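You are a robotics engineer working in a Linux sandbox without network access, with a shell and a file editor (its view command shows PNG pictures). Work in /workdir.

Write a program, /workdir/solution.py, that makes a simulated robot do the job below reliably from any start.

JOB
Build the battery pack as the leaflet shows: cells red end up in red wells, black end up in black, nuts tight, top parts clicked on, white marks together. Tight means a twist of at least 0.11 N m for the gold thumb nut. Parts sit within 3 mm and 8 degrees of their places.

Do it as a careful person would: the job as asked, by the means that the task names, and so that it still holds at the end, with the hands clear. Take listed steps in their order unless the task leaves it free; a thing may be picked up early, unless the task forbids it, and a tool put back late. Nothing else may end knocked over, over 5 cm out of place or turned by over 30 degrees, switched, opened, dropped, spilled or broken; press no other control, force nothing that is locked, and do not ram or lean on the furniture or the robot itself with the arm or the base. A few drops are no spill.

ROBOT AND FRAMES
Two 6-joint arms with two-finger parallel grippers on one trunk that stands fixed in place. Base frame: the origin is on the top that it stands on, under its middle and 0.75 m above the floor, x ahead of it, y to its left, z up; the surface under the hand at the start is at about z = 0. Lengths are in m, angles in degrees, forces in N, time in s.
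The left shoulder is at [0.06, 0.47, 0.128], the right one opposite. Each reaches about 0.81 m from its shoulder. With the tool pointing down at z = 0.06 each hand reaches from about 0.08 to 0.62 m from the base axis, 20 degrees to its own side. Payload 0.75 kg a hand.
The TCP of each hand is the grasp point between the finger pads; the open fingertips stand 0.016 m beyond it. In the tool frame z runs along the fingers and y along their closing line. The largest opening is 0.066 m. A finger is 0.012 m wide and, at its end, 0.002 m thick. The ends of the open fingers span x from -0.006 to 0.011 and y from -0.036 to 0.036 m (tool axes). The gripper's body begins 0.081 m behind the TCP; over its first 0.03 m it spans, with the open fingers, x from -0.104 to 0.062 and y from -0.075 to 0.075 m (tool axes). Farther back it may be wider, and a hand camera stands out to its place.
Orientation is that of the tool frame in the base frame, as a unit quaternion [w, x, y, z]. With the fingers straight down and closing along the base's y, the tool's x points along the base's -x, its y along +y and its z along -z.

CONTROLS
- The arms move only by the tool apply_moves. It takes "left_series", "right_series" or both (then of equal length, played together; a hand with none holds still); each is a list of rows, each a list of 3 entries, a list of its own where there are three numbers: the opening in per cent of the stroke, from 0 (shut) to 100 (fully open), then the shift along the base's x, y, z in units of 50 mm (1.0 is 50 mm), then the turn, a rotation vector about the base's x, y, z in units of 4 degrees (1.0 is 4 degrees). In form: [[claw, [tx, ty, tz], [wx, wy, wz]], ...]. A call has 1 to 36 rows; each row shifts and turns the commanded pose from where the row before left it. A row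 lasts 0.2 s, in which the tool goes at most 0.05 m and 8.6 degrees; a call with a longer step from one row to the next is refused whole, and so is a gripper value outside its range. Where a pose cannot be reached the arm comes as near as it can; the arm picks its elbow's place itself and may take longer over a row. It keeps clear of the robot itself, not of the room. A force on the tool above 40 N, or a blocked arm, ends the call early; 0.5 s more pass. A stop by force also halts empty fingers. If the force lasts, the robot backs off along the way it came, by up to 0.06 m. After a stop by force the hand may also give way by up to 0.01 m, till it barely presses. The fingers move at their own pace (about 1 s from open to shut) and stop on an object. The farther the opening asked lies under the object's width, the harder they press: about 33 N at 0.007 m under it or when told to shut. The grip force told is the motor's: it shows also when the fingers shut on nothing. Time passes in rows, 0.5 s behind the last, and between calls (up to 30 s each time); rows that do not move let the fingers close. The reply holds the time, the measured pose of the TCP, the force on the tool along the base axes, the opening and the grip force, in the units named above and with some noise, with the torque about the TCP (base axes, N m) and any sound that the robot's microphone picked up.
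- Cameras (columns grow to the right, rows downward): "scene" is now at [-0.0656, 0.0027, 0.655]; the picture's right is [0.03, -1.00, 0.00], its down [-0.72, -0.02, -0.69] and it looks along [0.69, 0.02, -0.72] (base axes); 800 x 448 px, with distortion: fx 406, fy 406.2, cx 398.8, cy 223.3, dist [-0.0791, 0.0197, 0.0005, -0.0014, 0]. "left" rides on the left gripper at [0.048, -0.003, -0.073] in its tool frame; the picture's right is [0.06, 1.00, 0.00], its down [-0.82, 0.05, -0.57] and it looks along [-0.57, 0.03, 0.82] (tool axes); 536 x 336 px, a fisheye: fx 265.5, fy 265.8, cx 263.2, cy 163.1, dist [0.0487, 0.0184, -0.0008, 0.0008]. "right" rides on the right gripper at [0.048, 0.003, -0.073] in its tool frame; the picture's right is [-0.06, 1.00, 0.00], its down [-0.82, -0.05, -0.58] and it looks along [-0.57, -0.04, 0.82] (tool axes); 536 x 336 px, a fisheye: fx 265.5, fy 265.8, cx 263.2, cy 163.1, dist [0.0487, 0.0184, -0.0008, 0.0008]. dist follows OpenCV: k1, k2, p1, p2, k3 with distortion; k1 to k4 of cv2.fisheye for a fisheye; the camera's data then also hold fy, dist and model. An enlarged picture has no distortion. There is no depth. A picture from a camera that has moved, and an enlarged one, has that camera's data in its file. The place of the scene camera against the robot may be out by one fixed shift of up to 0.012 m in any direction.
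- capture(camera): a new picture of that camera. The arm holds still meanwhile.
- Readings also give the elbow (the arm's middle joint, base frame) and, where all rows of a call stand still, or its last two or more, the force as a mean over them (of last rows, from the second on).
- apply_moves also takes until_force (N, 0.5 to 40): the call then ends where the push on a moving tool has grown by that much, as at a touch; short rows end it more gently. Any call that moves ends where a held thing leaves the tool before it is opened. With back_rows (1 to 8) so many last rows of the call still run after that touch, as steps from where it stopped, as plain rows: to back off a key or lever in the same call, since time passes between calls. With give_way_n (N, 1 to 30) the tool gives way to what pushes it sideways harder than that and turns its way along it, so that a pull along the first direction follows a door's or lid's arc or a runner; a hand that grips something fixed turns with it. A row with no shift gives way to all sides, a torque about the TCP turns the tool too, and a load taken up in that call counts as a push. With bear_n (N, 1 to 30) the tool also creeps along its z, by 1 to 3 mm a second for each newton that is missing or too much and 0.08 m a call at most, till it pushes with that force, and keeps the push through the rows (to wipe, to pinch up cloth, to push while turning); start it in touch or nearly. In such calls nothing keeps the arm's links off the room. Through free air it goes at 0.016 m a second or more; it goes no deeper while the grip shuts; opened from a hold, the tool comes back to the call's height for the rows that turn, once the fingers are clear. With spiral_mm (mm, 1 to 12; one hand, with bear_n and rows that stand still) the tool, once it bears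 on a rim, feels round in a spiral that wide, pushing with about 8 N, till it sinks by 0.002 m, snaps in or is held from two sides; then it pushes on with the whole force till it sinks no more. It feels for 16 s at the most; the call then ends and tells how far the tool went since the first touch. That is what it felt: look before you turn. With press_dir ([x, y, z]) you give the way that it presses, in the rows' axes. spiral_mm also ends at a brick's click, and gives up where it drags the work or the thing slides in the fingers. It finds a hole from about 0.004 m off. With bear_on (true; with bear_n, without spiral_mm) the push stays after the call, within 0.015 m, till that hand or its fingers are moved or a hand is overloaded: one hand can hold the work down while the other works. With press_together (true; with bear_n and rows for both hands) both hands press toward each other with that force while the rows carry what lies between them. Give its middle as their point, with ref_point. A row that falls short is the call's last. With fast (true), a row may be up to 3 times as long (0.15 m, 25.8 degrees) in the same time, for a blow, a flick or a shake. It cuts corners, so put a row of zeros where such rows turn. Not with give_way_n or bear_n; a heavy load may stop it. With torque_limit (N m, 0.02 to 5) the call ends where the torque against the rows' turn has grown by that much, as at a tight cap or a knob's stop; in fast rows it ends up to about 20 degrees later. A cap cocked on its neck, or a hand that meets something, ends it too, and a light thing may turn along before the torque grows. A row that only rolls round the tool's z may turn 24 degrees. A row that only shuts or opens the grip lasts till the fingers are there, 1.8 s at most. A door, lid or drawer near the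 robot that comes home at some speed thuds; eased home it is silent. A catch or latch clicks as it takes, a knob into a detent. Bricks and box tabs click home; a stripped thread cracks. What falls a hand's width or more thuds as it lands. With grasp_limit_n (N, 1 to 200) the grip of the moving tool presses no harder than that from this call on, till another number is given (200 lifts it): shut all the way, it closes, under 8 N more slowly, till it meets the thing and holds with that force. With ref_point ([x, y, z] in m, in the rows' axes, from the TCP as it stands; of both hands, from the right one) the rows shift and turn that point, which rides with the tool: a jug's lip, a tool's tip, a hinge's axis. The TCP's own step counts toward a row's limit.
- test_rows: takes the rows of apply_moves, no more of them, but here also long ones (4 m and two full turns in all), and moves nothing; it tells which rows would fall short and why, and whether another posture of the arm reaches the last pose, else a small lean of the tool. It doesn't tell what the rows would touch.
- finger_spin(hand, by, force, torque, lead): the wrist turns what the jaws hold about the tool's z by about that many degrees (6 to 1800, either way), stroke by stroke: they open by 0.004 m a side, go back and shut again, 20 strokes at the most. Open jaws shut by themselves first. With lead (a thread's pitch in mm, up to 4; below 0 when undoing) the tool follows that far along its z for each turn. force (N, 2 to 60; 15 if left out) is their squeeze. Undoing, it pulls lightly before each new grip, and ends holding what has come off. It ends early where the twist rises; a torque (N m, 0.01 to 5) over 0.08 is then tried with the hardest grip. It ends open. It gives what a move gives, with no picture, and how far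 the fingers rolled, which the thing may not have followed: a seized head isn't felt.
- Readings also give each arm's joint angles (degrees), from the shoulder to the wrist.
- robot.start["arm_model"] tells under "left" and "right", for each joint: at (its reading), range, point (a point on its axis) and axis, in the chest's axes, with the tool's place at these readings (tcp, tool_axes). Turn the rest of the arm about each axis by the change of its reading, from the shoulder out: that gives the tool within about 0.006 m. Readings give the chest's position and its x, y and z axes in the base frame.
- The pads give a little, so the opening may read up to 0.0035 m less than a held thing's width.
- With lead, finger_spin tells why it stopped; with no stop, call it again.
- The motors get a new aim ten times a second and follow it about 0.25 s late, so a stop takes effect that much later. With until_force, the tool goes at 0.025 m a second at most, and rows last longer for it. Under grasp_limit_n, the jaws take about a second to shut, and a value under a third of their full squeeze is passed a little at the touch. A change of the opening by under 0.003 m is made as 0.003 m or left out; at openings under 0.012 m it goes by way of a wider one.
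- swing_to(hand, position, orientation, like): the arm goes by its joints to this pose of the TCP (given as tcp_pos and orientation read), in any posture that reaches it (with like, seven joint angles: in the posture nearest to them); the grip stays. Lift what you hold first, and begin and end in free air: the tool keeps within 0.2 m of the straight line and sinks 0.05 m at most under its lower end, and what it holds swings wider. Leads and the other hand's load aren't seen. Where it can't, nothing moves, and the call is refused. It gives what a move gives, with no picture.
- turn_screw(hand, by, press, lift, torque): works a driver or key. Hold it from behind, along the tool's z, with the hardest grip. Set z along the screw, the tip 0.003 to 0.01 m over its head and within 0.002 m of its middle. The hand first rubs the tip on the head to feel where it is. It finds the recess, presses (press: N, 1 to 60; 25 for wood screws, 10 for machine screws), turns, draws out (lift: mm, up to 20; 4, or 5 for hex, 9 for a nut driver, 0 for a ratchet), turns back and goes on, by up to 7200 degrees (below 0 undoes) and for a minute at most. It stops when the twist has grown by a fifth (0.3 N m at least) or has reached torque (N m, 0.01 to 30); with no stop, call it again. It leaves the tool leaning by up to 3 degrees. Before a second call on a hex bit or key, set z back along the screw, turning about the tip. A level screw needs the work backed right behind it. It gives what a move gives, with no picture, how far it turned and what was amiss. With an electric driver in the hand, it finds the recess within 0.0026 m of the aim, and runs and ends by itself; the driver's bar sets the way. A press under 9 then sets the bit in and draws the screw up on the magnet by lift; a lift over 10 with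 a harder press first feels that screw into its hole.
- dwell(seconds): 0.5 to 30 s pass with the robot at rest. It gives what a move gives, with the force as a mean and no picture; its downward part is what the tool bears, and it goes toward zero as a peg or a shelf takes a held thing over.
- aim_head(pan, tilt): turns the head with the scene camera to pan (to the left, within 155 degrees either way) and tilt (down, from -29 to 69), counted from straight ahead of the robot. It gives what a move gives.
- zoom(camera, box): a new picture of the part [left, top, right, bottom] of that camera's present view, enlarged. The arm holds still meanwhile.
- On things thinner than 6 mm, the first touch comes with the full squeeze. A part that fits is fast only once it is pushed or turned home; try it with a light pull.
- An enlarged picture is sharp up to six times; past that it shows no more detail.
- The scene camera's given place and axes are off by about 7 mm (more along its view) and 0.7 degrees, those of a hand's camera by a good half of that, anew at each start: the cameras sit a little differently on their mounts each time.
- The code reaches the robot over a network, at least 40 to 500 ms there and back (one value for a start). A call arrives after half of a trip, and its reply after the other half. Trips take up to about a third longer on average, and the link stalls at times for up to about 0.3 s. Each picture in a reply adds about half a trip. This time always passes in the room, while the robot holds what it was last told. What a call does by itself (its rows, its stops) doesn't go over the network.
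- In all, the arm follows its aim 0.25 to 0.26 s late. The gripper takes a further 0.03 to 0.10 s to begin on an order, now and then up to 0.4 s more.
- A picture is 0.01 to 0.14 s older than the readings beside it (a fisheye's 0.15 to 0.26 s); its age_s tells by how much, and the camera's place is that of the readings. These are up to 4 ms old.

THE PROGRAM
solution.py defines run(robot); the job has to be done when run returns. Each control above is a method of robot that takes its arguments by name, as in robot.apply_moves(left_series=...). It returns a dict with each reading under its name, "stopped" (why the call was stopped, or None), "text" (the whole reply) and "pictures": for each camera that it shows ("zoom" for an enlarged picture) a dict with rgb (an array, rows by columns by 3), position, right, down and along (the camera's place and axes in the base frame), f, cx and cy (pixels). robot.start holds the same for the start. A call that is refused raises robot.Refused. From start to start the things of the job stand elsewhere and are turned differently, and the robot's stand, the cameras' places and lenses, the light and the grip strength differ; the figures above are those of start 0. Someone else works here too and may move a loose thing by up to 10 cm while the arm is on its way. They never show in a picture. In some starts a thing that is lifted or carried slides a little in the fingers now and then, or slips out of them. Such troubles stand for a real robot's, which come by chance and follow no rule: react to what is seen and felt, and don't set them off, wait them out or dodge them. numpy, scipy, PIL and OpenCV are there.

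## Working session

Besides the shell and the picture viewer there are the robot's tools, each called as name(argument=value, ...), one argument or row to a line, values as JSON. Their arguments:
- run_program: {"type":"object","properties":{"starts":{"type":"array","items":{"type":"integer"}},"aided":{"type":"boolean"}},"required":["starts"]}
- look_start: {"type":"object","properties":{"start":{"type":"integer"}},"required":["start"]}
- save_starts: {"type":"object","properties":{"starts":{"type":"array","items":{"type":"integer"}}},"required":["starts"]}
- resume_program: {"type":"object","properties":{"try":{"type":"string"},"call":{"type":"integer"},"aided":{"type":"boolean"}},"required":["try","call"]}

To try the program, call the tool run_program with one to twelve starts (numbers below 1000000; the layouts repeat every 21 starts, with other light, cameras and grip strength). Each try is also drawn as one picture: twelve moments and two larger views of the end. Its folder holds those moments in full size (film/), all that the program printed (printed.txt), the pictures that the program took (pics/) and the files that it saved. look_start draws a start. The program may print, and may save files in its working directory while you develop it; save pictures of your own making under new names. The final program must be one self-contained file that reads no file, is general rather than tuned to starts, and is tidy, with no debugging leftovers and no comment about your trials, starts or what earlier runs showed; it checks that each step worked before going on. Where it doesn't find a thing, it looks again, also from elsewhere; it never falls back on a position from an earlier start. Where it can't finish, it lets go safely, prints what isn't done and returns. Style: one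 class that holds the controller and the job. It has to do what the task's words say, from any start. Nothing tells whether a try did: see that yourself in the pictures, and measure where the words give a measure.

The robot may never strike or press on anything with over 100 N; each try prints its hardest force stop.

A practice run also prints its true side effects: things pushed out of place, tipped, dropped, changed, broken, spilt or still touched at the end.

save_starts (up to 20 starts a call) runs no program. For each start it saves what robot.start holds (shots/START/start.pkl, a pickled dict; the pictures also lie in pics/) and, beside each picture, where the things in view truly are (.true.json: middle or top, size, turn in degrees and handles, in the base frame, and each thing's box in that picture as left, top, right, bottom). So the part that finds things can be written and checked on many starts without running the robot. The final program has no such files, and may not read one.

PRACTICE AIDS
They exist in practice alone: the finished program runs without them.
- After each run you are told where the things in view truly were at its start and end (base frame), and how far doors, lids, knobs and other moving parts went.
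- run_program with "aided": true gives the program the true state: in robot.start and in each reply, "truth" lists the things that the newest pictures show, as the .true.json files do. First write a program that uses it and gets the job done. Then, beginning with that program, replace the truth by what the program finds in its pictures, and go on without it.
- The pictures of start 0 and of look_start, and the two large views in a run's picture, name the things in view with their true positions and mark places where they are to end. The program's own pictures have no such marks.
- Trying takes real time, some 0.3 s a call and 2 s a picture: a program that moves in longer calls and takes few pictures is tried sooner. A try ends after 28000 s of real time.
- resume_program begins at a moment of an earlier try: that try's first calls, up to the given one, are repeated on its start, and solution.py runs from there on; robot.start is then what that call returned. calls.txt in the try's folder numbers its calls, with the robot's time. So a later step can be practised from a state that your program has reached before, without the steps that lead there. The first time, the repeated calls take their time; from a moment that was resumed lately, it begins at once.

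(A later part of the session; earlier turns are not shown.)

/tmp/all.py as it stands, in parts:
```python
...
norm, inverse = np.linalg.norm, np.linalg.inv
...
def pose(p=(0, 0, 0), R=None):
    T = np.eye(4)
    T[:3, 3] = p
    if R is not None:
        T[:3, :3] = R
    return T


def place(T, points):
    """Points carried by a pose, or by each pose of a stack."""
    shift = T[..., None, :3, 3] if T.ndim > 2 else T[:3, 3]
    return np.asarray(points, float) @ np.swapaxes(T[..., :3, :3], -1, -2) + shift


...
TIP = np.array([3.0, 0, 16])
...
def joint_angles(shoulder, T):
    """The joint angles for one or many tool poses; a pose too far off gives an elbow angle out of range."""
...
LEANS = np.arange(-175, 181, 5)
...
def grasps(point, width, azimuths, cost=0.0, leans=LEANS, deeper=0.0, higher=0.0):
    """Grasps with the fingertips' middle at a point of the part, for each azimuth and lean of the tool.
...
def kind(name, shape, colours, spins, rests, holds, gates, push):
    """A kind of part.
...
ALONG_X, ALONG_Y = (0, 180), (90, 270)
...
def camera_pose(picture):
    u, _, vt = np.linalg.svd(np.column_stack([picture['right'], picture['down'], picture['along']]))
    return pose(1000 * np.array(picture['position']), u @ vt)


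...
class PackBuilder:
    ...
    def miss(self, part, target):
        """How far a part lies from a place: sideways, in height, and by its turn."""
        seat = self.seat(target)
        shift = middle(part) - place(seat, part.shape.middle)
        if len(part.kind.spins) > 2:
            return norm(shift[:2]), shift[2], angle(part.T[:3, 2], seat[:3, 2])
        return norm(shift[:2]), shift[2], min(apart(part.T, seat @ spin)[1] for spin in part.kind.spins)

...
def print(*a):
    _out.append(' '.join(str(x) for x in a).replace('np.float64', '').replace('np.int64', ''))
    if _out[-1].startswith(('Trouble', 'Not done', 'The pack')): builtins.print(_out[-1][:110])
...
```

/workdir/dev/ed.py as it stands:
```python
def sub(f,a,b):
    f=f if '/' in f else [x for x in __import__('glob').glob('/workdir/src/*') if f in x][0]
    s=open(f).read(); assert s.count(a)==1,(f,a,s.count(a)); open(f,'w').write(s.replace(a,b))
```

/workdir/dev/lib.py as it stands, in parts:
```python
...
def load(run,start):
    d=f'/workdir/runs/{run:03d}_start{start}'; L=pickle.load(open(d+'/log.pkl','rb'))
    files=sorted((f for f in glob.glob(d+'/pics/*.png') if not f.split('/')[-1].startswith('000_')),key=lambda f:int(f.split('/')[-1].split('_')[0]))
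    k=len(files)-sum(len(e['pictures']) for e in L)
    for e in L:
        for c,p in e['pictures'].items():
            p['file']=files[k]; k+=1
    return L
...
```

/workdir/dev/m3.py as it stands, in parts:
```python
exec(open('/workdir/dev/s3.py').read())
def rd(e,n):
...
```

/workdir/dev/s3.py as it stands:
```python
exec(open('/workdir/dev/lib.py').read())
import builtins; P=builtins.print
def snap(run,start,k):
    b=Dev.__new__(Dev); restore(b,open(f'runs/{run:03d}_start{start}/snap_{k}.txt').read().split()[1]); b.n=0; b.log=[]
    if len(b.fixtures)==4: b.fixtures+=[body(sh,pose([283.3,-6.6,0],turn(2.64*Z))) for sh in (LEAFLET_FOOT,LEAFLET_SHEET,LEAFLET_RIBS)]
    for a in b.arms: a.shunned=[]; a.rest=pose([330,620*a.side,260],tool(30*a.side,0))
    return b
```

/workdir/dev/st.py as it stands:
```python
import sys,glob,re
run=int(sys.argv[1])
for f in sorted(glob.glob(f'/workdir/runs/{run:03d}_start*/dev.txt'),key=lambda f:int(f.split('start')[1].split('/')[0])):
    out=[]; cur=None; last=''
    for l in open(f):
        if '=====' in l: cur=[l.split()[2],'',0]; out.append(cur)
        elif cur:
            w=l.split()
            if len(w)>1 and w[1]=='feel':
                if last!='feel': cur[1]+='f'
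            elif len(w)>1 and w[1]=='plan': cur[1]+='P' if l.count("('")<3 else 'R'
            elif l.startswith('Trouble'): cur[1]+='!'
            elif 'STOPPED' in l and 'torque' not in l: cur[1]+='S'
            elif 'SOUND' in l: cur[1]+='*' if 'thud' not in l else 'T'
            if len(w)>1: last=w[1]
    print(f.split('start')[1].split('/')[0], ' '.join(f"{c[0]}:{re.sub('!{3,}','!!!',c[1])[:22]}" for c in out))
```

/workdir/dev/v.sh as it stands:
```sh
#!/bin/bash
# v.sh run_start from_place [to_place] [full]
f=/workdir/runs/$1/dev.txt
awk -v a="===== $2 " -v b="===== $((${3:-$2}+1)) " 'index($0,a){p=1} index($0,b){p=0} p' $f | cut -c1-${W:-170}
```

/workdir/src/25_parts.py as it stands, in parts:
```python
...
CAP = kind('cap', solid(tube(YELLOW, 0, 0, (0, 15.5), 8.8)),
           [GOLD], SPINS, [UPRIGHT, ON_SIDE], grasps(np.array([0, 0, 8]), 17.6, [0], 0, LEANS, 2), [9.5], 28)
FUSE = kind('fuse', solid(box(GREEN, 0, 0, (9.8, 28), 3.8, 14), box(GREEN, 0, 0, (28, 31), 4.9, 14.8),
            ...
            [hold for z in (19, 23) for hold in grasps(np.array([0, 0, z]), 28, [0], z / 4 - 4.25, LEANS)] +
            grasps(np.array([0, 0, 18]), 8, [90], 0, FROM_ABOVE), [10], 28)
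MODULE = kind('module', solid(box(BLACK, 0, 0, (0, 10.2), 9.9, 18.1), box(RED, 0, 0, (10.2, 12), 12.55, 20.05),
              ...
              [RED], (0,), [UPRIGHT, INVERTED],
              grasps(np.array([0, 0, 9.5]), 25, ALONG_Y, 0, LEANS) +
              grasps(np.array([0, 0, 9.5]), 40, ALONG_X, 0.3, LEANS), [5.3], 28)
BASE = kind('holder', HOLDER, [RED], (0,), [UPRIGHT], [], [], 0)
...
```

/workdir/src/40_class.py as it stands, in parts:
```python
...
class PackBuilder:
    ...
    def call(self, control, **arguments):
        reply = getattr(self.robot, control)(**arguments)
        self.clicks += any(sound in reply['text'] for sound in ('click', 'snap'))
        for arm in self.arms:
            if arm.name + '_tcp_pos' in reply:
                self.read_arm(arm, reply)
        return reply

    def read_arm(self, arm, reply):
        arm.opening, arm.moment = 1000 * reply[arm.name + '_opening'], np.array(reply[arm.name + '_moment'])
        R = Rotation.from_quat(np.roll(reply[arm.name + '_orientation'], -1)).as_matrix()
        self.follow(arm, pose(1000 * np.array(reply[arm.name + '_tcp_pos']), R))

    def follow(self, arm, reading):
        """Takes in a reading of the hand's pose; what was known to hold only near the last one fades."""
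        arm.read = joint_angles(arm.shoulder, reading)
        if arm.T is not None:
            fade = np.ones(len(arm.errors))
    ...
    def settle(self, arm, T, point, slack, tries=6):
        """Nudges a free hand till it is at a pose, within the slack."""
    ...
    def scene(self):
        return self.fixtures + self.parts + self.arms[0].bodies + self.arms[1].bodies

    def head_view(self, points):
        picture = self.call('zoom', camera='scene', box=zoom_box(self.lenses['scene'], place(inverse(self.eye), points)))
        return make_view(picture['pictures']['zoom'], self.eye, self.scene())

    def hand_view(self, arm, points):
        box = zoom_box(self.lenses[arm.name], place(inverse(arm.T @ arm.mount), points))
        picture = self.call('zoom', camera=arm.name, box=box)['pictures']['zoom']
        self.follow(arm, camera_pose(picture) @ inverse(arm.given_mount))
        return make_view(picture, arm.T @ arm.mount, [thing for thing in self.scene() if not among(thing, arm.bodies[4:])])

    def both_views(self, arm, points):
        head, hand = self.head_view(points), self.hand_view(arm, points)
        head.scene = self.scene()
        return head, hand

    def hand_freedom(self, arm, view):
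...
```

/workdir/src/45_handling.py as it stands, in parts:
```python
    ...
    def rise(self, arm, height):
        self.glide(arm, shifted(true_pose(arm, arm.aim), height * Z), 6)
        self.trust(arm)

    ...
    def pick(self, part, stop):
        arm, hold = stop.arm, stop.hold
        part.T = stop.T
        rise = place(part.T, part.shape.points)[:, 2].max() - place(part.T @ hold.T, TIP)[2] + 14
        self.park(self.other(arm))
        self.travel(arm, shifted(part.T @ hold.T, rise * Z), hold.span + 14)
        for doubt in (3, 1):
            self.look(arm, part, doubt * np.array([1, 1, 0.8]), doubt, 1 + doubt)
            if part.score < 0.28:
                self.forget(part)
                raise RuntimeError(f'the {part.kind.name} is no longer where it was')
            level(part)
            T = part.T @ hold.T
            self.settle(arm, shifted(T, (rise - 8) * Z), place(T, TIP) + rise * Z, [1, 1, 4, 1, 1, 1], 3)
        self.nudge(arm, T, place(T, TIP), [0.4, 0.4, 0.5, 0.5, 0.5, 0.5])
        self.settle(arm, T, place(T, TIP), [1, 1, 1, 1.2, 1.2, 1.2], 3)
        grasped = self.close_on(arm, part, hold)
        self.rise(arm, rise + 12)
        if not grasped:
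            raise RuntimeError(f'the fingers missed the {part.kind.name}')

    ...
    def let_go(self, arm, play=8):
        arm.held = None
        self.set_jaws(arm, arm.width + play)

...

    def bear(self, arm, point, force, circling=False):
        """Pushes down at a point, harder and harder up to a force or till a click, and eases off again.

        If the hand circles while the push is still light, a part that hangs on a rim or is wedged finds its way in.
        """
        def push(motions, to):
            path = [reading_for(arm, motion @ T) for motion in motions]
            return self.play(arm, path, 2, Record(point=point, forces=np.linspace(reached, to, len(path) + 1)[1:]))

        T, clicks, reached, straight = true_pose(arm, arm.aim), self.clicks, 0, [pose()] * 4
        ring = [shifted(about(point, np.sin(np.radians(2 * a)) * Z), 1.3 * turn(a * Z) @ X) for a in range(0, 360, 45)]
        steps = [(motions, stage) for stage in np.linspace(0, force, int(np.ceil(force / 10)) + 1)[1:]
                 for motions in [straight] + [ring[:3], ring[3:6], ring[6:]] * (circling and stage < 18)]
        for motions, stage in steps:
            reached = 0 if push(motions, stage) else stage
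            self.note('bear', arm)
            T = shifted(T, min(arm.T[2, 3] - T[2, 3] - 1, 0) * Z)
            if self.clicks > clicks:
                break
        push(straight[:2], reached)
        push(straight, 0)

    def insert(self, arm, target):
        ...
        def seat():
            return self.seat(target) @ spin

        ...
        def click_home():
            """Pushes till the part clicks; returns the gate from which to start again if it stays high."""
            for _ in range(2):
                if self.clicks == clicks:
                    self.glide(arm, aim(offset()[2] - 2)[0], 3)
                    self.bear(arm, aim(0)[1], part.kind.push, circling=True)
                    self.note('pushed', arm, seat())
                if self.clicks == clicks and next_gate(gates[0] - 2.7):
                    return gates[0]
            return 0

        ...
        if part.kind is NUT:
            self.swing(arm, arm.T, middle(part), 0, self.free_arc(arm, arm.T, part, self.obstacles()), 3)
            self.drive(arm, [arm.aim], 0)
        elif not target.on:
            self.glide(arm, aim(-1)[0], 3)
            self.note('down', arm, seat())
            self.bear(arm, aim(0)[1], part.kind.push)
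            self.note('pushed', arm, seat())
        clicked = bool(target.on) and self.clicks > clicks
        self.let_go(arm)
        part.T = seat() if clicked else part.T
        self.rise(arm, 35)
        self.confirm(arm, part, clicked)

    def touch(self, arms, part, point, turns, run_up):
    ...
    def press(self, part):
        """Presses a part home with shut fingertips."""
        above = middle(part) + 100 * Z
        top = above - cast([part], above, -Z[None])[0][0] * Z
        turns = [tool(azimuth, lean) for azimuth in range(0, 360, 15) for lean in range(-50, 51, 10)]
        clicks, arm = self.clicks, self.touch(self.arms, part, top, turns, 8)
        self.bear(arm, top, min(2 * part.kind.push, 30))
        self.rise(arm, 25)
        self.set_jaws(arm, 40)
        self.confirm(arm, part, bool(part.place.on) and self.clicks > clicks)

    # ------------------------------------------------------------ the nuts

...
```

```bash
cd /workdir; W=200 dev/v.sh 029_start53 6 | grep -v "feel\|tiles" | head -30; for a in "42 9" "49 8" "53 9"; do set -- $a; echo; W=200 dev/v.sh 029_start$1 $2 | grep -v "feel\|tiles" | head -12; done
```

```text
383 ===== 6 the spacer frame cpu 107
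387 plan 10.9 [('right', 35, 21, [12, 15, 118, 52, 33, -89]), ('right', 35, 21, [38, 40, 65, 19, 44, -32])]
391   look r [ 0.21  0.13 -0.63  0.16 -0.07  0.29] spacer frame 0.66 [-2.25, 1.08, 2.81, 0.25, -0.24, 0.27] H [ 0.53 28.  ] [-0.52  0.28 -0.03]
394   look r [ 0.02  0.02 -0.34  0.01 -0.02  0.04] spacer frame 0.65 [0.03, -0.01, -0.05, 0.16, -0.03, 0.04] H [ 0.63 28.  ] [-0.3   0.13  0.08]
404   look r [-0.03 -0.21  0.05 -0.01  0.04 -0.09] spacer frame 0.76 [-0.12, -1.83, -1.17, 0.67, -1.48, 1.32] H [  0.68 767.  ] [ 0.6  -0.61 -0.09]
410   look r [ 0.06 -0.01  0.01  0.01  0.04 -0.11] spacer frame 0.52 [-0.54, -1.82, 0.36, -0.16, 0.79, 2.07] H [  0.75 671.  ] [ 0.11  0.07 -0.04]
410     looked [ 2.89  0.59 43.59] [-0.44  1.89 -2.04] F [-13.1, -8.6, -2.1] open 18.7
424   look r [ 0.07  0.09  0.01  0.02 -0.02  0.06] spacer frame 0.28 [-5.48, -5.59, -3.22, 3.99, 1.87, 2.25] H [  0.72 708.  ] [0.15 0.16 0.09]
424     looked [ 6.63  1.58 40.49] [-4.2   0.04 -4.36] F [-6.8, -7.2, 2.6] open 18.5
430   look r [ 0.05 -0.05  0.15 -0.05  0.05 -0.03] spacer frame 0.23 [-0.26, -0.61, -0.01, -0.02, 0.51, 0.77] H [  0.72 693.  ] [-0.71  0.23  0.68]
430     looked [ 2.75 -0.09 45.02] [-0.42  0.02 -1.45] F [9.3, 6.1, 4.8] open 18.7
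439   look r [-0.71  0.14  0.58 -0.03 -0.01 -0.01] spacer frame 0.26 [0.0, 0.34, 0.24, 0.6, -0.58, -0.98] H [  0.29 680.  ] [-1.48  1.08  1.1 ]
439     looked [ 1.7   0.54 34.7 ] [ 0.64 -2.4  -1.03] F [-0.1, -2.1, 2.0] open 18.7
445   look r [ 0.16 -0.34 -0.47 -0.03 -0.03 -0.16] spacer frame 0.23 [0.09, -0.01, 0.38, 0.46, -0.15, -0.57] H [  0.74 677.  ] [-2.6   1.12  2.34]
445     looked [ 4.36  0.48 41.98] [-0.36  0.06 -2.58] F [-17.7, -14.5, -4.2] open 18.7
453   look r [ 0.23  0.46 -0.13 -0.03  0.03 -0.08] spacer frame 0.65 [0.39, -2.35, 2.42, -0.06, -3.23, 4.54] H [  0.73 719.  ] [-2.07  1.58  2.3 ]
453     looked [ 5.33  0.87 31.54] [ 4.02  2.25 -5.16] F [6.7, 1.1, 3.9] open 18.7
Trouble: the holder has moved.
466   look r [-0.93  0.13 -0.62 -0.04  0.08  0.01] spacer frame 0.69 [-0.22, -0.65, 0.89, -0.33, -0.93, -0.72] H [0. 0.] [0. 0. 0.]
472   look r [-0.55  0.47 -0.3   0.   -0.01 -0.02] spacer frame 0.6 [-0.19, 1.02, -3.9, -0.0, 0.06, -0.15] H [0. 0.] [0. 0. 0.]
476 plan 18.5 [('right', 30, 21, [-18, 19, 113, 37, 27, 116]), ('right', 30, 21, [36, 46, 53, 20, 58, 138])]
479   look r [-0.43  0.03 -0.29  0.01  0.07  0.03] spacer frame 0.6 [0.31, -0.25, -0.31, 0.0, 0.02, -0.01] H [0. 0.] [0. 0. 0.]
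483   look r [ 0.19  0.26 -0.04  0.02  0.    0.01] spacer frame 0.6 [-0.03, 0.04, -0.01, 0.01, 0.07, 0.02] H [0. 0.] [0. 0. 0.]
491   look r [-0.06 -0.    0.18 -0.06 -0.04  0.07] spacer frame 0.57 [3.26, 3.28, 1.15, -1.63, -0.35, 2.18] H [  0.74 568.  ] [-0.38 -0.15  0.02]
497   look r [-0.01  0.01  0.1   0.07  0.09 -0.06] spacer frame 0.73 [0.42, 0.21, -0.06, 0.09, 0.66, 0.39] H [  0.77 549.  ] [ 0.1  -0.02  0.  ]
497     looked [-2.15  1.47 39.2 ] [ 0.36  0.89 -0.23] F [-16.5, -11.1, -4.1] open 18.9
511   look r [ 0.12  0.04 -0.03  0.03  0.01 -0.04] spacer frame 0.69 [0.79, 0.93, -0.26, -0.28, 0.45, 0.78] H [  0.76 577.  ] [ 0.02 -0.   -0.02]
511     looked [-0.4   0.48 35.28] [-0.45  0.44 -0.47] F [-18.4, -15.7, -2.9] open 18.7
517   look r [ 0.01  0.03 -0.42 -0.03  0.   -0.  ] spacer frame 0.73 [0.05, 0.14, 0.06, -0.03, -0.06, 0.11] H [  0.79 571.  ] [-0.06  0.04 -0.03]
517     looked [-1.53  0.65 44.3 ] [0.11 0.41 0.04] F [-1.4, 0.5, -8.1] open 18.7

475 ===== 9 a link cpu 106
478 plan 12.2 [('left', 30, 12, [-39, 50, 53, 9, 48, -20]), ('left', 35, 12, [-58, 29, 79, 36, 58, -75])]
481   look l [-0.16  0.65 -1.1   0.09 -0.01 -0.04] link 0.78 [-3.69, -0.48, 3.0, 0.04, 3.48, 1.82] H [  0.6 152. ] [ 0.16 -0.14  0.22]
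485   look l [ 0.42 -0.25 -0.53  0.06 -0.03 -0.03] link 0.71 [-0.55, -0.08, 0.5, -0.41, 0.33, 0.08] H [  0.62 175.  ] [ 0.14 -0.01  0.09]
Trouble: the fingers missed the link.
497 plan 15.4 [('left', 32, 12, [-40, 48, 57, 9, 44, -23]), ('left', 40, 12, [-59, 28, 83, 43, 55, -81])]
500   look l [-0.16 -0.03 -0.49  0.05  0.   -0.04] link 0.8 [-1.16, 0.86, 0.87, 0.13, 0.16, 0.6] H [  0.64 169.  ] [ 0.26 -0.13  0.19]
505   look l [-0.08 -0.09 -0.16 -0.01  0.02  0.  ] link 0.82 [0.1, -0.01, -0.03, -0.03, -0.05, 0.04] H [  0.63 175.  ] [ 0.05 -0.02  0.12]
517   look l [ 0.09 -0.2   0.34 -0.07  0.1   0.07] link 0.71 [-0.5, 0.49, -1.46, -1.98, 0.23, -0.2] H [  0.7 455. ] [-0.66  0.06 -0.39]
521   look l [ 0.56  0.24 -0.15 -0.03 -0.03  0.  ] link 0.64 [0.05, -0.01, -0.14, 0.08, 0.08, -0.12] H [  0.69 367.  ] [-0.15 -0.02  0.03]
521     looked [ 0.79 -0.08 12.7 ] [-0.06 -0.15 -0.13] F [1.9, -3.0, 4.7] open 10.7
528   look l [-0.08  0.09  0.08 -0.09  0.03 -0.21] link 0.62 [0.01, -0.03, -0.05, 0.24, -0.17, 0.14] H [  0.68 341.  ] [0.33 0.01 0.08]

514 ===== 8 a link cpu 133
517 plan 12.1 [('left', 41, 12, [-2, 34, 88, -51, 50, -81]), ('left', 40, 12, [-53, 46, 51, 36, 62, 115])]
520   look l [-1.78 -0.4  -1.71  0.09  0.11 -0.07] link 0.86 [0.39, 0.14, -0.61, 0.79, 1.17, 1.74] H [ 0.75 26.  ] [-0.23 -0.05  0.08]
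524   look l [-0.15 -0.12 -0.4   0.01  0.05 -0.05] link 0.83 [0.16, 0.16, 0.08, 0.63, -0.96, -0.03] H [ 0.7 25. ] [-0.18 -0.06  0.06]
Trouble: the fingers missed the link.
537 plan 12.4 [('left', 40, 12, [-3, 34, 86, -48, 51, 94]), ('left', 40, 12, [-53, 47, 49, 35, 62, -64])]
540   look l [-1.98  0.52 -2.56  0.2  -0.05 -0.01] link 0.83 [-0.39, -0.46, 0.4, 0.27, -0.33, -0.29] H [ 0.77 28.  ] [ 0.04 -0.03 -0.01]
543   look l [-0.17  0.07 -0.08  0.   -0.01 -0.06] link 0.83 [0.07, 0.02, 0.13, 0.15, -0.25, -0.04] H [ 0.76 27.  ] [-0.07 -0.02  0.02]
552   look l [ 0.17  0.02  0.11 -0.08 -0.05  0.07] link 0.65 [0.17, 0.14, -0.74, 0.22, 0.29, 0.21] H [  0.71 327.  ] [ 0.05 -0.12 -0.04]
555   look l [ 0.05 -0.46 -0.1  -0.05 -0.02 -0.05] link 0.48 [-0.01, -0.02, 0.12, 0.03, -0.04, 0.04] H [  0.67 293.  ] [-0.28 -0.05 -0.02]
555     looked [-0.47 -0.11 13.44] [ 0.23  0.02 -0.2 ] F [0.7, -0.7, 4.0] open 10.9
559   look l [-0.05 -0.09  0.16 -0.04 -0.02 -0.02] link 0.5 [-0.04, 0.0, 0.06, 0.04, -0.1, 0.02] H [  0.67 286.  ] [-0.1   0.03 -0.02]

650 ===== 9 a link cpu 162
653 plan 14.6 [('left', 38, 12, [-28, 54, 48, 3, 40, -9]), ('left', 40, 12, [-53, 40, 62, 40, 64, -77])]
656   look l [-0.13 -0.14 -0.28  0.04 -0.03 -0.04] link 0.85 [-2.19, 1.19, -0.3, 1.16, 6.26, 5.83] H [ 0.66 98.  ] [ 0.44  0.06 -0.17]
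661   look l [-0.22  0.07 -0.26  0.02 -0.05 -0.03] link 0.87 [0.11, -0.02, -0.01, 0.32, -0.06, -0.15] H [  0.73 127.  ] [ 0.01  0.02 -0.21]
Trouble: the fingers missed the link.
676 plan 17.2 [('left', 36, 12, [-29, 54, 49, 8, 42, 161]), ('left', 45, 12, [-54, 39, 67, 47, 62, 96])]
679   look l [-0.03  0.08  0.08 -0.02 -0.04 -0.04] link 0.82 [0.26, 0.54, -0.41, -0.12, 0.03, -0.48] H [  0.68 100.  ] [ 0.28  0.07 -0.33]
684   look l [ 0.08 -0.02  0.1  -0.03 -0.02 -0.02] link 0.81 [0.03, 0.04, 0.14, -0.06, 0.16, -0.01] H [  0.68 125.  ] [ 0.11  0.01 -0.06]
Trouble: the fingers missed the link.
699 plan 19.4 [('left', 36, 12, [-29, 55, 46, 7, 43, -17]), ('left', 45, 12, [-54, 39, 66, 47, 62, -83])]
702   look l [-0.03 -0.18 -0.15  0.06 -0.01 -0.04] link 0.87 [-0.09, -0.25, -0.02, 0.18, -0.26, -0.03] H [  0.7 100. ] [ 0.26  0.07 -0.33]
707   look l [ 0.23  0.17 -0.12  0.01 -0.02 -0.04] link 0.83 [-0.11, -0.04, 0.33, 0.05, 0.07, -0.05] H [  0.72 126.  ] [ 0.13  0.01 -0.05]
```

```bash
cd /workdir; export OMP_NUM_THREADS=1; cat > dev/miss.py <<'P'
import pickle,numpy as np,sys
np.set_printoptions(precision=2,suppress=True,linewidth=200)
d,a,lo,hi=sys.argv[1],sys.argv[2],int(sys.argv[3]),int(sys.argv[4])
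L=pickle.load(open(f'runs/{d}/log.pkl','rb'))
for k in range(lo,hi+1):
    e=L[k-1]
    if a+'_opening' in e: print(k,[w for w in e['who'] if w not in('drive','play','attempt','persist','<lambda>','fill','advance','bring')][-2:],e['post'][a]['T'][:3,3],e[a+'_opening'],e[a+'_wrist_force'],e[a+'_gripper_force'], len(e['args'].get(a+'_series',[])))
P
python3 dev/miss.py 029_start42 left 484 514; echo; python3 dev/miss.py 029_start49 left 523 550; echo;  python3 dev/miss.py 029_start53 left 660 715; echo; python3 dev/miss.py 029_start36 right 1169 1225
```

```text
486 ['pick', 'nudge'] [585.2   61.43  36.74] 0.0257 [-2.4, 2.3, 3.5] 0.1 4
487 ['settle', 'nudge'] [584.71  61.44  34.02] 0.0257 [-4.3, 2.4, 1.5] 0.1 2
488 ['settle', 'nudge'] [582.01  64.1   29.68] 0.0257 [-15.3, 11.3, -0.3] 0.1 2
489 ['settle', 'nudge'] [583.48  63.17  29.82] 0.0257 [10.8, -8.6, 2.5] 0.1 2
490 ['close_on', 'set_jaws'] [583.29  63.57  29.62] 0.0168 [-6.4, 4.6, 0.7] 33.1 3
491 ['close_on', 'set_jaws'] [583.1   63.29  29.61] 0.0267 [-12.1, 9.7, -0.4] 0.0 3
492 ['rise', 'glide'] [581.22  65.71  54.99] 0.0267 [4.4, -4.0, -7.3] 0.1 7
493 ['rise', 'glide'] [582.68  64.31  95.55] 0.0267 [-6.7, 4.5, -2.5] 0.0 7
494 ['park', 'travel'] [331.56 620.23 262.69] 0.0267 [9.9, 5.1, 4.1] 0.1 23
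498 ['pick', 'travel'] [578.06  61.19  58.55] 0.0267 [-15.5, 13.3, 1.1] 0.1 23
501 ['settle', 'nudge'] [580.87  62.51  51.94] 0.0267 [-10.7, 8.6, 1.4] 0.1 3
502 ['settle', 'nudge'] [580.37  64.83  47.53] 0.0267 [-17.1, 13.4, -0.6] 0.0 2
503 ['settle', 'nudge'] [580.87  64.43  48.65] 0.0267 [-17.3, 14.1, -0.8] 0.1 2
506 ['settle', 'nudge'] [581.73  63.01  48.81] 0.0267 [8.2, -7.5, 3.4] 0.0 2
507 ['settle', 'nudge'] [580.76  63.63  47.7 ] 0.0267 [5.3, -4.2, 1.5] 0.1 2
508 ['settle', 'nudge'] [580.67  63.73  47.3 ] 0.0267 [4.9, -5.0, 0.6] 0.0 2
509 ['pick', 'nudge'] [580.69  63.91  40.68] 0.0267 [-0.2, 1.1, 4.4] 0.0 4
510 ['settle', 'nudge'] [581.05  65.35  29.79] 0.0267 [-10.2, 8.1, 2.3] 0.0 3
511 ['settle', 'nudge'] [579.17  64.14  28.83] 0.0267 [-14.5, 11.5, -1.3] 0.1 2
512 ['settle', 'nudge'] [581.27  63.17  35.59] 0.0267 [-16.1, 13.1, -1.0] 0.1 2
513 ['close_on', 'set_jaws'] [581.99  63.18  37.  ] 0.011 [-17.7, 13.9, 0.4] 33.3 3
514 ['rise', 'glide'] [582.12  63.81  61.15] 0.0107 [1.9, -1.7, -8.0] 32.7 7

525 ['settle', 'nudge'] [579.06 323.28  43.44] 0.0259 [-13.6, 0.1, 1.1] 0.1 2
526 ['pick', 'nudge'] [581.52 323.57  33.09] 0.0259 [0.3, 0.2, 3.4] 0.0 4
527 ['settle', 'nudge'] [579.2  324.69  28.09] 0.0259 [-5.8, 0.2, 3.7] 0.1 2
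528 ['settle', 'nudge'] [578.33 324.35  27.45] 0.0259 [-10.3, 0.3, 2.4] 0.0 2
529 ['settle', 'nudge'] [578.52 323.74  28.49] 0.0259 [-10.9, -0.4, 1.0] 0.0 2
530 ['close_on', 'set_jaws'] [578.85 323.46  28.74] 0.0166 [-6.6, 0.0, 2.5] 33.1 3
531 ['close_on', 'set_jaws'] [578.99 323.31  28.86] 0.0266 [-7.3, -0.7, 2.7] 0.1 3
532 ['rise', 'glide'] [577.08 323.25  58.24] 0.0266 [3.6, -1.0, -6.8] 0.1 7
533 ['rise', 'glide'] [578.13 323.94  92.4 ] 0.0266 [1.7, -0.1, -7.2] 0.1 7
534 ['park', 'travel'] [330.3  619.8  264.67] 0.0266 [7.2, 4.2, 1.3] 0.0 20
538 ['pick', 'travel'] [578.75 318.72  56.14] 0.0266 [-10.8, 1.0, 2.8] 0.0 20
541 ['settle', 'nudge'] [580.68 319.03  45.73] 0.0266 [-11.0, 1.2, 1.9] 0.0 3
544 ['pick', 'nudge'] [582.   318.06  36.55] 0.0266 [-5.3, 0.9, 2.7] 0.0 4
545 ['settle', 'nudge'] [579.88 318.74  32.58] 0.0266 [-11.6, 0.2, 1.1] 0.1 2
546 ['settle', 'nudge'] [580.53 319.11  33.16] 0.0266 [-10.9, -0.5, 1.0] 0.0 2
547 ['settle', 'nudge'] [581.54 318.38  34.17] 0.0266 [-11.9, -0.1, 1.8] 0.2 2
548 ['close_on', 'set_jaws'] [581.31 318.03  33.85] 0.0109 [-7.6, 1.8, 1.3] 33.0 3
549 ['rise', 'glide'] [580.99 316.93  62.63] 0.0109 [1.5, -0.3, -8.4] 33.4 7
550 ['insert', 'travel'] [522.32  19.34 152.59] 0.0109 [-6.0, 7.4, 0.3] 32.6 33

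662 ['settle', 'nudge'] [670.46 146.61  43.07] 0.026 [9.2, -4.5, 0.4] 0.2 2
663 ['settle', 'nudge'] [669.48 147.03  45.99] 0.026 [-14.1, 6.6, -3.1] 0.1 2
664 ['settle', 'nudge'] [669.18 145.53  46.35] 0.026 [1.0, -0.8, -0.4] 0.1 2
665 ['pick', 'nudge'] [673.28 145.58  46.27] 0.026 [-9.9, 4.4, 1.5] 0.1 4
666 ['settle', 'nudge'] [670.67 146.7   33.34] 0.026 [-22.4, 12.2, -0.8] 0.1 4
667 ['settle', 'nudge'] [670.97 146.5   33.53] 0.026 [-11.8, 6.4, -0.6] 0.0 2
668 ['settle', 'nudge'] [670.66 145.79  29.43] 0.026 [19.7, -11.0, 3.2] 0.3 2
669 ['close_on', 'set_jaws'] [670.66 146.08  29.33] 0.0167 [3.2, -1.7, 0.2] 33.1 3
670 ['close_on', 'set_jaws'] [669.86 144.38  29.53] 0.0257 [-15.2, 8.6, -1.2] 0.0 3
671 ['rise', 'glide'] [670.62 143.26  69.92] 0.0257 [-15.0, 8.0, -0.9] 0.1 7
672 ['rise', 'glide'] [660.45 148.77  94.41] 0.0257 [21.5, -12.1, -1.0] 0.0 7
673 ['park', 'travel'] [330.34 620.51 261.65] 0.0257 [9.7, 4.8, 3.5] 0.1 22
677 ['pick', 'travel'] [663.3  146.27  59.19] 0.0257 [-17.6, 8.9, 1.4] 0.1 32
680 ['settle', 'nudge'] [664.25 145.42  46.28] 0.0257 [-12.6, 7.1, 2.9] 0.0 4
681 ['settle', 'nudge'] [665.07 146.14  44.29] 0.0257 [-19.6, 11.7, 0.3] 0.1 2
682 ['settle', 'nudge'] [665.07 146.14  44.19] 0.0257 [5.7, -3.6, 2.9] 0.2 2
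685 ['settle', 'nudge'] [664.35 147.83  41.91] 0.0257 [6.9, -4.1, 0.8] 0.0 2
686 ['settle', 'nudge'] [664.31 149.86  42.59] 0.0257 [-13.6, 7.3, -1.9] 0.1 2
687 ['settle', 'nudge'] [664.71 149.47  44.69] 0.0257 [-12.3, 7.3, -2.9] 0.1 2
688 ['pick', 'nudge'] [666.68 146.2   40.74] 0.0257 [-7.8, 4.0, 3.3] 0.1 4
689 ['settle', 'nudge'] [666.56 146.58  29.36] 0.0257 [-9.2, 5.9, 2.2] 0.1 3
690 ['settle', 'nudge'] [665.19 149.13  26.99] 0.0257 [-18.1, 9.8, 0.0] 0.0 2
691 ['settle', 'nudge'] [663.88 147.44  27.56] 0.0257 [-14.8, 7.4, -0.9] 0.0 2
692 ['close_on', 'set_jaws'] [663.88 147.04  27.65] 0.0167 [-11.9, 6.9, 0.4] 32.8 3
693 ['close_on', 'set_jaws'] [664.28 147.34  28.05] 0.0266 [-17.2, 9.5, 0.1] 0.1 3
694 ['rise', 'glide'] [663.47 148.07  56.42] 0.0266 [0.7, -0.5, -6.8] 0.1 7
695 ['rise', 'glide'] [663.83 146.84  89.16] 0.0266 [1.8, -1.5, -6.1] 0.0 7
696 ['park', 'travel'] [330.91 620.03 267.5 ] 0.0266 [10.0, 4.2, 3.0] 0.0 32
700 ['pick', 'travel'] [668.54 143.44  62.61] 0.0266 [-4.5, 1.5, 1.9] 0.1 22
703 ['settle', 'nudge'] [669.1  145.16  52.02] 0.0266 [-12.5, 6.4, 0.4] 0.0 4
704 ['settle', 'nudge'] [669.4  147.07  49.47] 0.0266 [5.8, -3.1, 3.9] 0.0 2
705 ['settle', 'nudge'] [668.28 145.25  47.73] 0.0266 [-3.6, 1.2, 3.6] 0.1 2
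708 ['settle', 'nudge'] [669.61 147.24  48.64] 0.0266 [0.9, -0.1, 2.6] 0.1 2
709 ['settle', 'nudge'] [670.93 147.17  49.94] 0.0266 [-22.0, 12.3, -1.0] 0.1 2
710 ['settle', 'nudge'] [669.51 145.86  46.33] 0.0266 [10.7, -6.1, 2.6] 0.0 2
711 ['pick', 'nudge'] [671.19 144.62  41.31] 0.0266 [-3.1, 1.6, 3.4] 0.1 4
712 ['settle', 'nudge'] [669.26 146.43  31.47] 0.0266 [-7.1, 4.0, 2.3] 0.1 3
713 ['settle', 'nudge'] [668.78 146.86  31.19] 0.0266 [-22.0, 12.7, 0.1] 0.1 2
714 ['settle', 'nudge'] [670.48 145.65  34.27] 0.0266 [-8.2, 4.4, 1.5] 0.1 2
715 ['close_on', 'set_jaws'] [671.27 145.12  33.86] 0.0108 [-7.4, 4.6, -0.3] 33.5 3

1171 ['settle', 'nudge'] [593.14 -46.2   32.18] 0.0418 [-19.0, -10.5, 1.3] 0.1 2
1172 ['settle', 'nudge'] [593.05 -46.1   32.18] 0.0418 [-20.4, -10.6, 1.8] 0.1 2
1173 ['settle', 'nudge'] [593.47 -46.9   31.6 ] 0.0418 [-16.2, -7.7, 1.8] 0.1 2
1174 ['pick', 'nudge'] [595.94 -44.34  29.53] 0.0418 [5.1, 3.2, 2.7] 0.1 3
1175 ['settle', 'nudge'] [593.68 -46.09  22.69] 0.0418 [-17.3, -9.3, 3.5] 0.1 3
1176 ['settle', 'nudge'] [593.7  -45.99  22.79] 0.0419 [-19.9, -11.5, 3.4] 0.7 2
1177 ['settle', 'nudge'] [593.69 -45.99  22.89] 0.0419 [-18.5, -11.0, 3.6] 0.5 2
1178 ['close_on', 'set_jaws'] [595.87 -44.73  29.94] 0.0 [-7.1, -3.3, 6.4] 26.0 3
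1179 ['close_on', 'set_jaws'] [594.76 -46.05  24.64] 0.0414 [3.0, 1.3, 3.3] 0.1 3
1180 ['rise', 'glide'] [591.52 -48.61  37.34] 0.0414 [-0.2, 0.8, -7.3] 0.0 6
1181 ['rise', 'glide'] [592.09 -48.05  71.89] 0.0414 [0.8, 0.3, -7.5] 0.1 7
1182 ['park', 'travel'] [ 331.7  -618.22  266.51] 0.0414 [10.3, -5.0, 4.6] 0.1 23
1187 ['pick', 'travel'] [584.63 -49.47  41.1 ] 0.0383 [-19.7, -13.6, 0.5] 0.1 26
1190 ['settle', 'nudge'] [587.87 -50.53  31.1 ] 0.0383 [-15.2, -9.0, 0.0] 0.1 3
1191 ['settle', 'nudge'] [588.13 -50.24  31.1 ] 0.0383 [-24.4, -14.6, 0.3] 0.1 2
1194 ['settle', 'nudge'] [590.56 -49.01  32.52] 0.0383 [-23.9, -13.6, -0.8] 0.0 2
1195 ['settle', 'nudge'] [590.39 -49.    28.71] 0.0383 [11.7, 8.8, 2.1] 0.0 2
1196 ['settle', 'nudge'] [588.83 -49.32  28.58] 0.0383 [-18.7, -10.7, -1.0] 0.0 2
1197 ['pick', 'nudge'] [591.15 -46.47  24.91] 0.0383 [-21.3, -13.4, 0.8] 0.1 3
1198 ['settle', 'nudge'] [591.85 -47.26  22.73] 0.0383 [5.4, 2.5, 2.7] 0.0 2
1199 ['settle', 'nudge'] [590.65 -47.38  21.81] 0.0383 [-23.9, -14.2, -0.5] 0.0 2
1200 ['settle', 'nudge'] [590.45 -47.68  21.12] 0.0383 [9.7, 5.4, 1.9] 0.1 2
1201 ['close_on', 'set_jaws'] [595.53 -51.53  26.49] 0.0 [-14.3, -10.0, 2.4] 22.7 3
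1202 ['close_on', 'set_jaws'] [595.4  -51.03  25.88] 0.0391 [14.6, 7.8, 1.1] 0.0 3
1203 ['rise', 'glide'] [587.54 -48.76  33.33] 0.0391 [10.7, 6.4, -4.9] 0.0 6
1204 ['rise', 'glide'] [586.64 -48.62  84.75] 0.0391 [-4.6, -1.9, 1.3] 0.1 7
1205 ['park', 'travel'] [590.46 -56.37  89.08] 0.0391 [-3.6, -1.7, 0.8] 0.0 27
1206 ['park', 'travel'] [590.94 -56.47  90.18] 0.0391 [-2.6, -1.4, 0.9] 0.0 3
1207 ['rise', 'glide'] [583.93 -61.81 111.23] 0.0391 [20.7, 11.7, -1.1] 0.1 7
1208 ['park', 'travel'] [ 330.37 -618.08  262.55] 0.0391 [9.0, -4.3, 4.5] 0.1 27
1212 ['pick', 'travel'] [591.84 -48.05  43.24] 0.0391 [-14.0, -8.4, 1.9] 0.1 24
1215 ['settle', 'nudge'] [595.03 -48.82  31.96] 0.0391 [-19.1, -10.9, 1.6] 0.0 3
1218 ['settle', 'nudge'] [595.39 -48.88  31.86] 0.0391 [-0.3, -0.6, 2.4] 0.1 2
1219 ['pick', 'nudge'] [596.13 -48.66  27.57] 0.0391 [0.1, -0.6, 4.7] 0.1 3
1220 ['settle', 'nudge'] [596.41 -48.65  27.45] 0.0391 [-0.1, -1.1, 6.2] 0.3 2
1221 ['settle', 'nudge'] [596.54 -48.56  27.34] 0.0391 [-17.5, -10.8, 8.0] 0.4 2
1222 ['settle', 'nudge'] [596.53 -48.45  27.34] 0.0391 [-14.5, -7.7, 9.0] 0.1 2
1223 ['close_on', 'set_jaws'] [593.72 -46.06  27.63] 0.0239 [-13.3, -6.9, 11.1] 33.0 3
1224 ['rise', 'glide'] [593.93 -55.61  28.22] 0.0239 [2.1, 1.3, -8.2] 33.3 6
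1225 ['lay_down', 'travel'] [334.44 -41.56  64.24] 0.0238 [0.4, -0.3, 4.2] 33.0 22
```

```bash
cd /workdir; cp -r src /tmp/src_bak7; cat dev/ed.py; python3 - <<'P'
import sys; sys.path.append('/workdir/dev')
from ed import sub
sub('25_parts',"[9.5], 28)","[9.5], 34)")
sub('25_parts',"[10], 28)","[10], 34)")
sub('25_parts',"""              grasps(np.array([0, 0, 9.5]), 25, ALONG_Y, 0, LEANS) +
              grasps(np.array([0, 0, 9.5]), 40, ALONG_X, 0.3, LEANS), [5.3], 28)""",
"""              grasps(np.array([0, 0, 8]), 25, ALONG_Y, 0, LEANS, 0, 6) +
              grasps(np.array([0, 0, 8]), 40, ALONG_X, 0.3, LEANS, 0, 6), [5.3], 34)""")
sub('40_class',"""        self.clicks += any(sound in reply['text'] for sound in ('click', 'snap'))
""","""        heard = reply['text'].partition('heard:')[2].partition('\\n')[0]
        self.clicks += ('click' in heard or 'snap' in heard) - ('pop' in heard)
""")
sub('40_class',"""    def read_arm(self, arm, reply):
        arm.opening, arm.moment = 1000 * reply[arm.name + '_opening'], np.array(reply[arm.name + '_moment'])
        R = Rotation.from_quat(np.roll(reply[arm.name + '_orientation'], -1)).as_matrix()
        self.follow(arm, pose(1000 * np.array(reply[arm.name + '_tcp_pos']), R))

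    def follow(self, arm, reading):
        \"\"\"Takes in a reading of the hand's pose; what was known to hold only near the last one fades.\"\"\"
        arm.read = joint_angles(arm.shoulder, reading)
""","""    def read_arm(self, arm, reply):
        \"\"\"Takes in the readings of an arm; what was known to hold only near its last pose fades.\"\"\"
        arm.opening, arm.moment = 1000 * reply[arm.name + '_opening'], np.array(reply[arm.name + '_moment'])
        R = Rotation.from_quat(np.roll(reply[arm.name + '_orientation'], -1)).as_matrix()
        arm.read = joint_angles(arm.shoulder, pose(1000 * np.array(reply[arm.name + '_tcp_pos']), R))
""")
sub('40_class',"""        self.follow(arm, camera_pose(picture) @ inverse(arm.given_mount))
""","")
sub('40_class',"""        head, hand = self.head_view(points), self.hand_view(arm, points)
        head.scene = self.scene()
        return head, hand
""","""        self.call('dwell', seconds=0.5)
        return self.head_view(points), self.hand_view(arm, points)
""")
sub('45_handling',"""        self.settle(arm, T, place(T, TIP), [1, 1, 1, 1.2, 1.2, 1.2], 3)
        grasped""","""        self.settle(arm, T, place(T, TIP), [1, 1, 1, 1.2, 1.2, 1.2], 5)
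        grasped""")
sub('45_handling',"""    def bear(self, arm, point, force, circling=False):
        \"\"\"Pushes down at a point, harder and harder up to a force or till a click, and eases off again.

        If the hand circles while the push is still light, a part that hangs on a rim or is wedged finds its way in.
        \"\"\"""","""    def bear(self, arm, point, force, push_fit=False):
        \"\"\"Pushes down at a point, harder and harder up to a force or till a click, and eases off again.

        With a push fit the hand circles while the push is light, so that a part that hangs on a rim finds its way in,
        and it keeps a little of the push at the end, so as not to draw the part out again.
        \"\"\"""")
sub('45_handling',"""* (circling and stage < 18)]
        for motions, stage in steps:""","""* (push_fit and stage < 18)]
        for motions, stage in steps + [(straight[:2], force)]:""")
sub('45_handling',"""        push(straight[:2], reached)
        push(straight, 0)
""","""        push(straight, 6 * push_fit)
""")
sub('45_handling',"part.kind.push, circling=True)","part.kind.push, push_fit=True)")
sub('45_handling',"""        clicked = bool(target.on) and self.clicks > clicks
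        self.let_go(arm)
        part.T = seat() if clicked else part.T
        self.rise(arm, 35)
        self.confirm""","""        self.let_go(arm)
        self.rise(arm, 35)
        clicked = bool(target.on) and self.clicks > clicks
        part.T = seat() if clicked else part.T
        self.confirm""")
sub('45_handling',"""        \"\"\"Presses a part home with shut fingertips.\"\"\"""","""        \"\"\"Presses a part home with shut fingertips; a push fit that lies low and does not click was home already.\"\"\"""")
sub('45_handling',"""        self.bear(arm, top, min(2 * part.kind.push, 30))
""","""        low = self.miss(part, part.place)[1] < 0.9
        self.bear(arm, top, min(2 * part.kind.push, 34))
""")
sub('45_handling',"bool(part.place.on) and self.clicks > clicks)\n\n    # ---","bool(part.place.on) and (low or self.clicks > clicks))\n\n    # ---")
P
python3 - <<'P'
import pickle
L=pickle.load(open('/workdir/runs/029_start36/log.pkl','rb'))
print(repr(L[1276]['text'][-200:])); print(repr(L[1277]['text'][-500:])); print([k for k in L[1277] if not k.startswith(('left','right'))], L[1277].get('heard'))
import glob
for f in glob.glob('/workdir/runs/0*/log.pkl')[:400]:
    try: L=pickle.load(open(f,'rb'))
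    except Exception: continue
    d=[e for e in L if e['control']=='dwell']
    if d: print(f,d[0]['text']); break
P
```

```text
def sub(f,a,b):
    f=f if '/' in f else [x for x in __import__('glob').glob('/workdir/src/*') if f in x][0]
    s=open(f).read(); assert s.count(a)==1,(f,a,s.count(a)); open(f,'w').write(s.replace(a,b))
"ow a turn about the tool's z of: [220.0, -120.0]\nchest position: [0.0001, 0.0001, 0.1279]\nchest axes: [[1.0, 0.0, 0.0004], [0.0, 1.0, 0.0], [-0.0004, 0.0, 1.0]]\nhead pan, tilt: [0.0, 52.1]\nheard: snap"
"ngles: [42.0, 38.0, 0.0, 58.1, 28.8, 63.7, -53.6]\nright_elbow: [0.2318, -0.315, 0.328]\nright joints allow a turn about the tool's z of: [220.0, -120.0]\nchest position: [0.0001, 0.0001, 0.1279]\nchest axes: [[1.0, 0.0, 0.0001], [0.0, 1.0, 0.0], [-0.0001, 0.0, 1.0]]\nhead pan, tilt: [0.0, 52.1]\nheard: pop\nstops so far: 1, the hardest at 40 N\nstopped in row 3 (right hand): the force on the tool passed its limit at 40 N (the readings are from after the stop); the commanded pose is now the measured one"
['stopped', 'text', 't', 'chest position', 'chest axes', 'head pan, tilt', 'heard', 'stops so far', 'stopped in row 3 (right hand)', 'pictures', 'control', 'args', 'pre', 'who', 'post'] popTraceback (most recent call last):
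  File "<stdin>", line 8, in <module>
KeyError: 'control'
```

```bash
cd /workdir; python3 - <<'P'
import sys; sys.path.append('/workdir/dev')
from ed import sub
sub('40_class',"""        heard = reply['text'].partition('heard:')[2].partition('\\n')[0]
""","""        heard = str(reply.get('heard'))
""")
P
grep -h SOUND runs/*/dev.txt | awk '{$1=""; print}' | sort | uniq -c; grep -l "plan.*, 21, \[" runs/*/dev.txt; for r in 24 25 26 27 28; do python3 dev/st.py $r | awk -v r=$r '{for(i=2;i<=NF;i++) if ($i ~ /^6:/) printf "%s/%s %s  ", r,$1,$i} END{print ""}'; done; cat dev/p3.py
```

```text
      2  SOUND ['heard: pop']
     53  SOUND ['heard: snap']
      1  SOUND ['heard: thud']
runs/023_start22/dev.txt
runs/029_start43/dev.txt
runs/029_start49/dev.txt
runs/029_start53/dev.txt

25/23 6:Pff  25/24 6:Pff  25/25 6:Pffff  25/26 6:Pff  25/27 6:Pff  25/29 6:Pff  25/31 6:Pff  25/32 6:Pfff  25/33 6:Pff  25/34 6:Pff  25/35 6:Pfffff!S!S!S!S!S!S!T  



# offline planning on real snapshots, optionally with things moved
exec(open('/workdir/dev/s3.py').read())
import os
SN={0:(23,21),1:(23,22),**{k:(24,k) for k in (6,7,8,10,11,12,13,14,15,16,17,18)}}
SN.update({int(d.split('start')[1])%21:(25,int(d.split('start')[1])) for d in glob.glob('runs/025_*')})
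def world(k):
    b=snap(*SN[k],0)
    for a in b.arms: a.held=None; b.follow(a,pose([330,620*a.side,260],tool(30*a.side,0)))
    return b
def show(r): return f"{r.cost:.0f}"+''.join(f" {x.arm.name[0]}{angle(-(x.T@x.hold.T)[:3,2],Z):.0f}/{x.hold.width:.0f}" for x in r.stops)
def simulate(b,verbose=True):
    out=[]
    for tg in PLACES:
        t=time.time(); seat=b.seat(tg); parts=sorted(b.loose(tg.kind),key=lambda p:norm(middle(p)-seat[:3,3]))
        if not parts: out.append(f'none {tg.kind.name}'); continue
        try: r=b.plan(parts,seat); p=r.part
        except RuntimeError: r=Record(cost=1000,stops=[]); p=parts[0]
        if r.cost>25 or (len(r.stops)>2 and tg.kind is not CELL) or time.time()-t>10: out.append(f'{tg.kind.name[:5]} [{show(r)}] {time.time()-t:.0f}s')
        p.T=seat; p.place=tg; p.fast=True
        if tg.kind is NUT:
            arm,helper=b.arms[::int(np.sign(tg.T[1,3]))]; free=b.longest_stroke(arm,p)[1]; t=time.time()
            def touch(arms,part,point,turns,ru):
                a,T=b.best_pose(arms,[pose(point+3*Z,R)@pose(-TIP+5*np.sign(R[2,0].round(3))*X) for R in turns],0); a.opening=0
                b.follow(a,tool_pose(a.shoulder,reading_for(a,T))); out.append(f'pin {angle(-T[:3,2],Z):.0f} q3={a.read[2]:.0f} c={crowding(a.bodies,b.obstacles()):.1f}')
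            b.touch=touch; b.drive=lambda *a:None
            try: b.pin_down(helper,p)
            except RuntimeError as e: out.append(str(e))
            T,arc=b.longest_stroke(arm,p); out.append(f'arc {arm.name[0]}{arc:.0f}/{free:.0f} lean {angle(-T[:3,2],Z):.0f} {time.time()-t:.0f}s')
            b.follow(helper,helper.rest)
    return out
if __name__=='__main__':
    for k in map(int,sys.argv[1:]):
        b=world(k); P(k,round(b.holder.T[0,3]),round(b.fixtures[4].T[1,3]),' | '.join(simulate(b)),flush=True)
```

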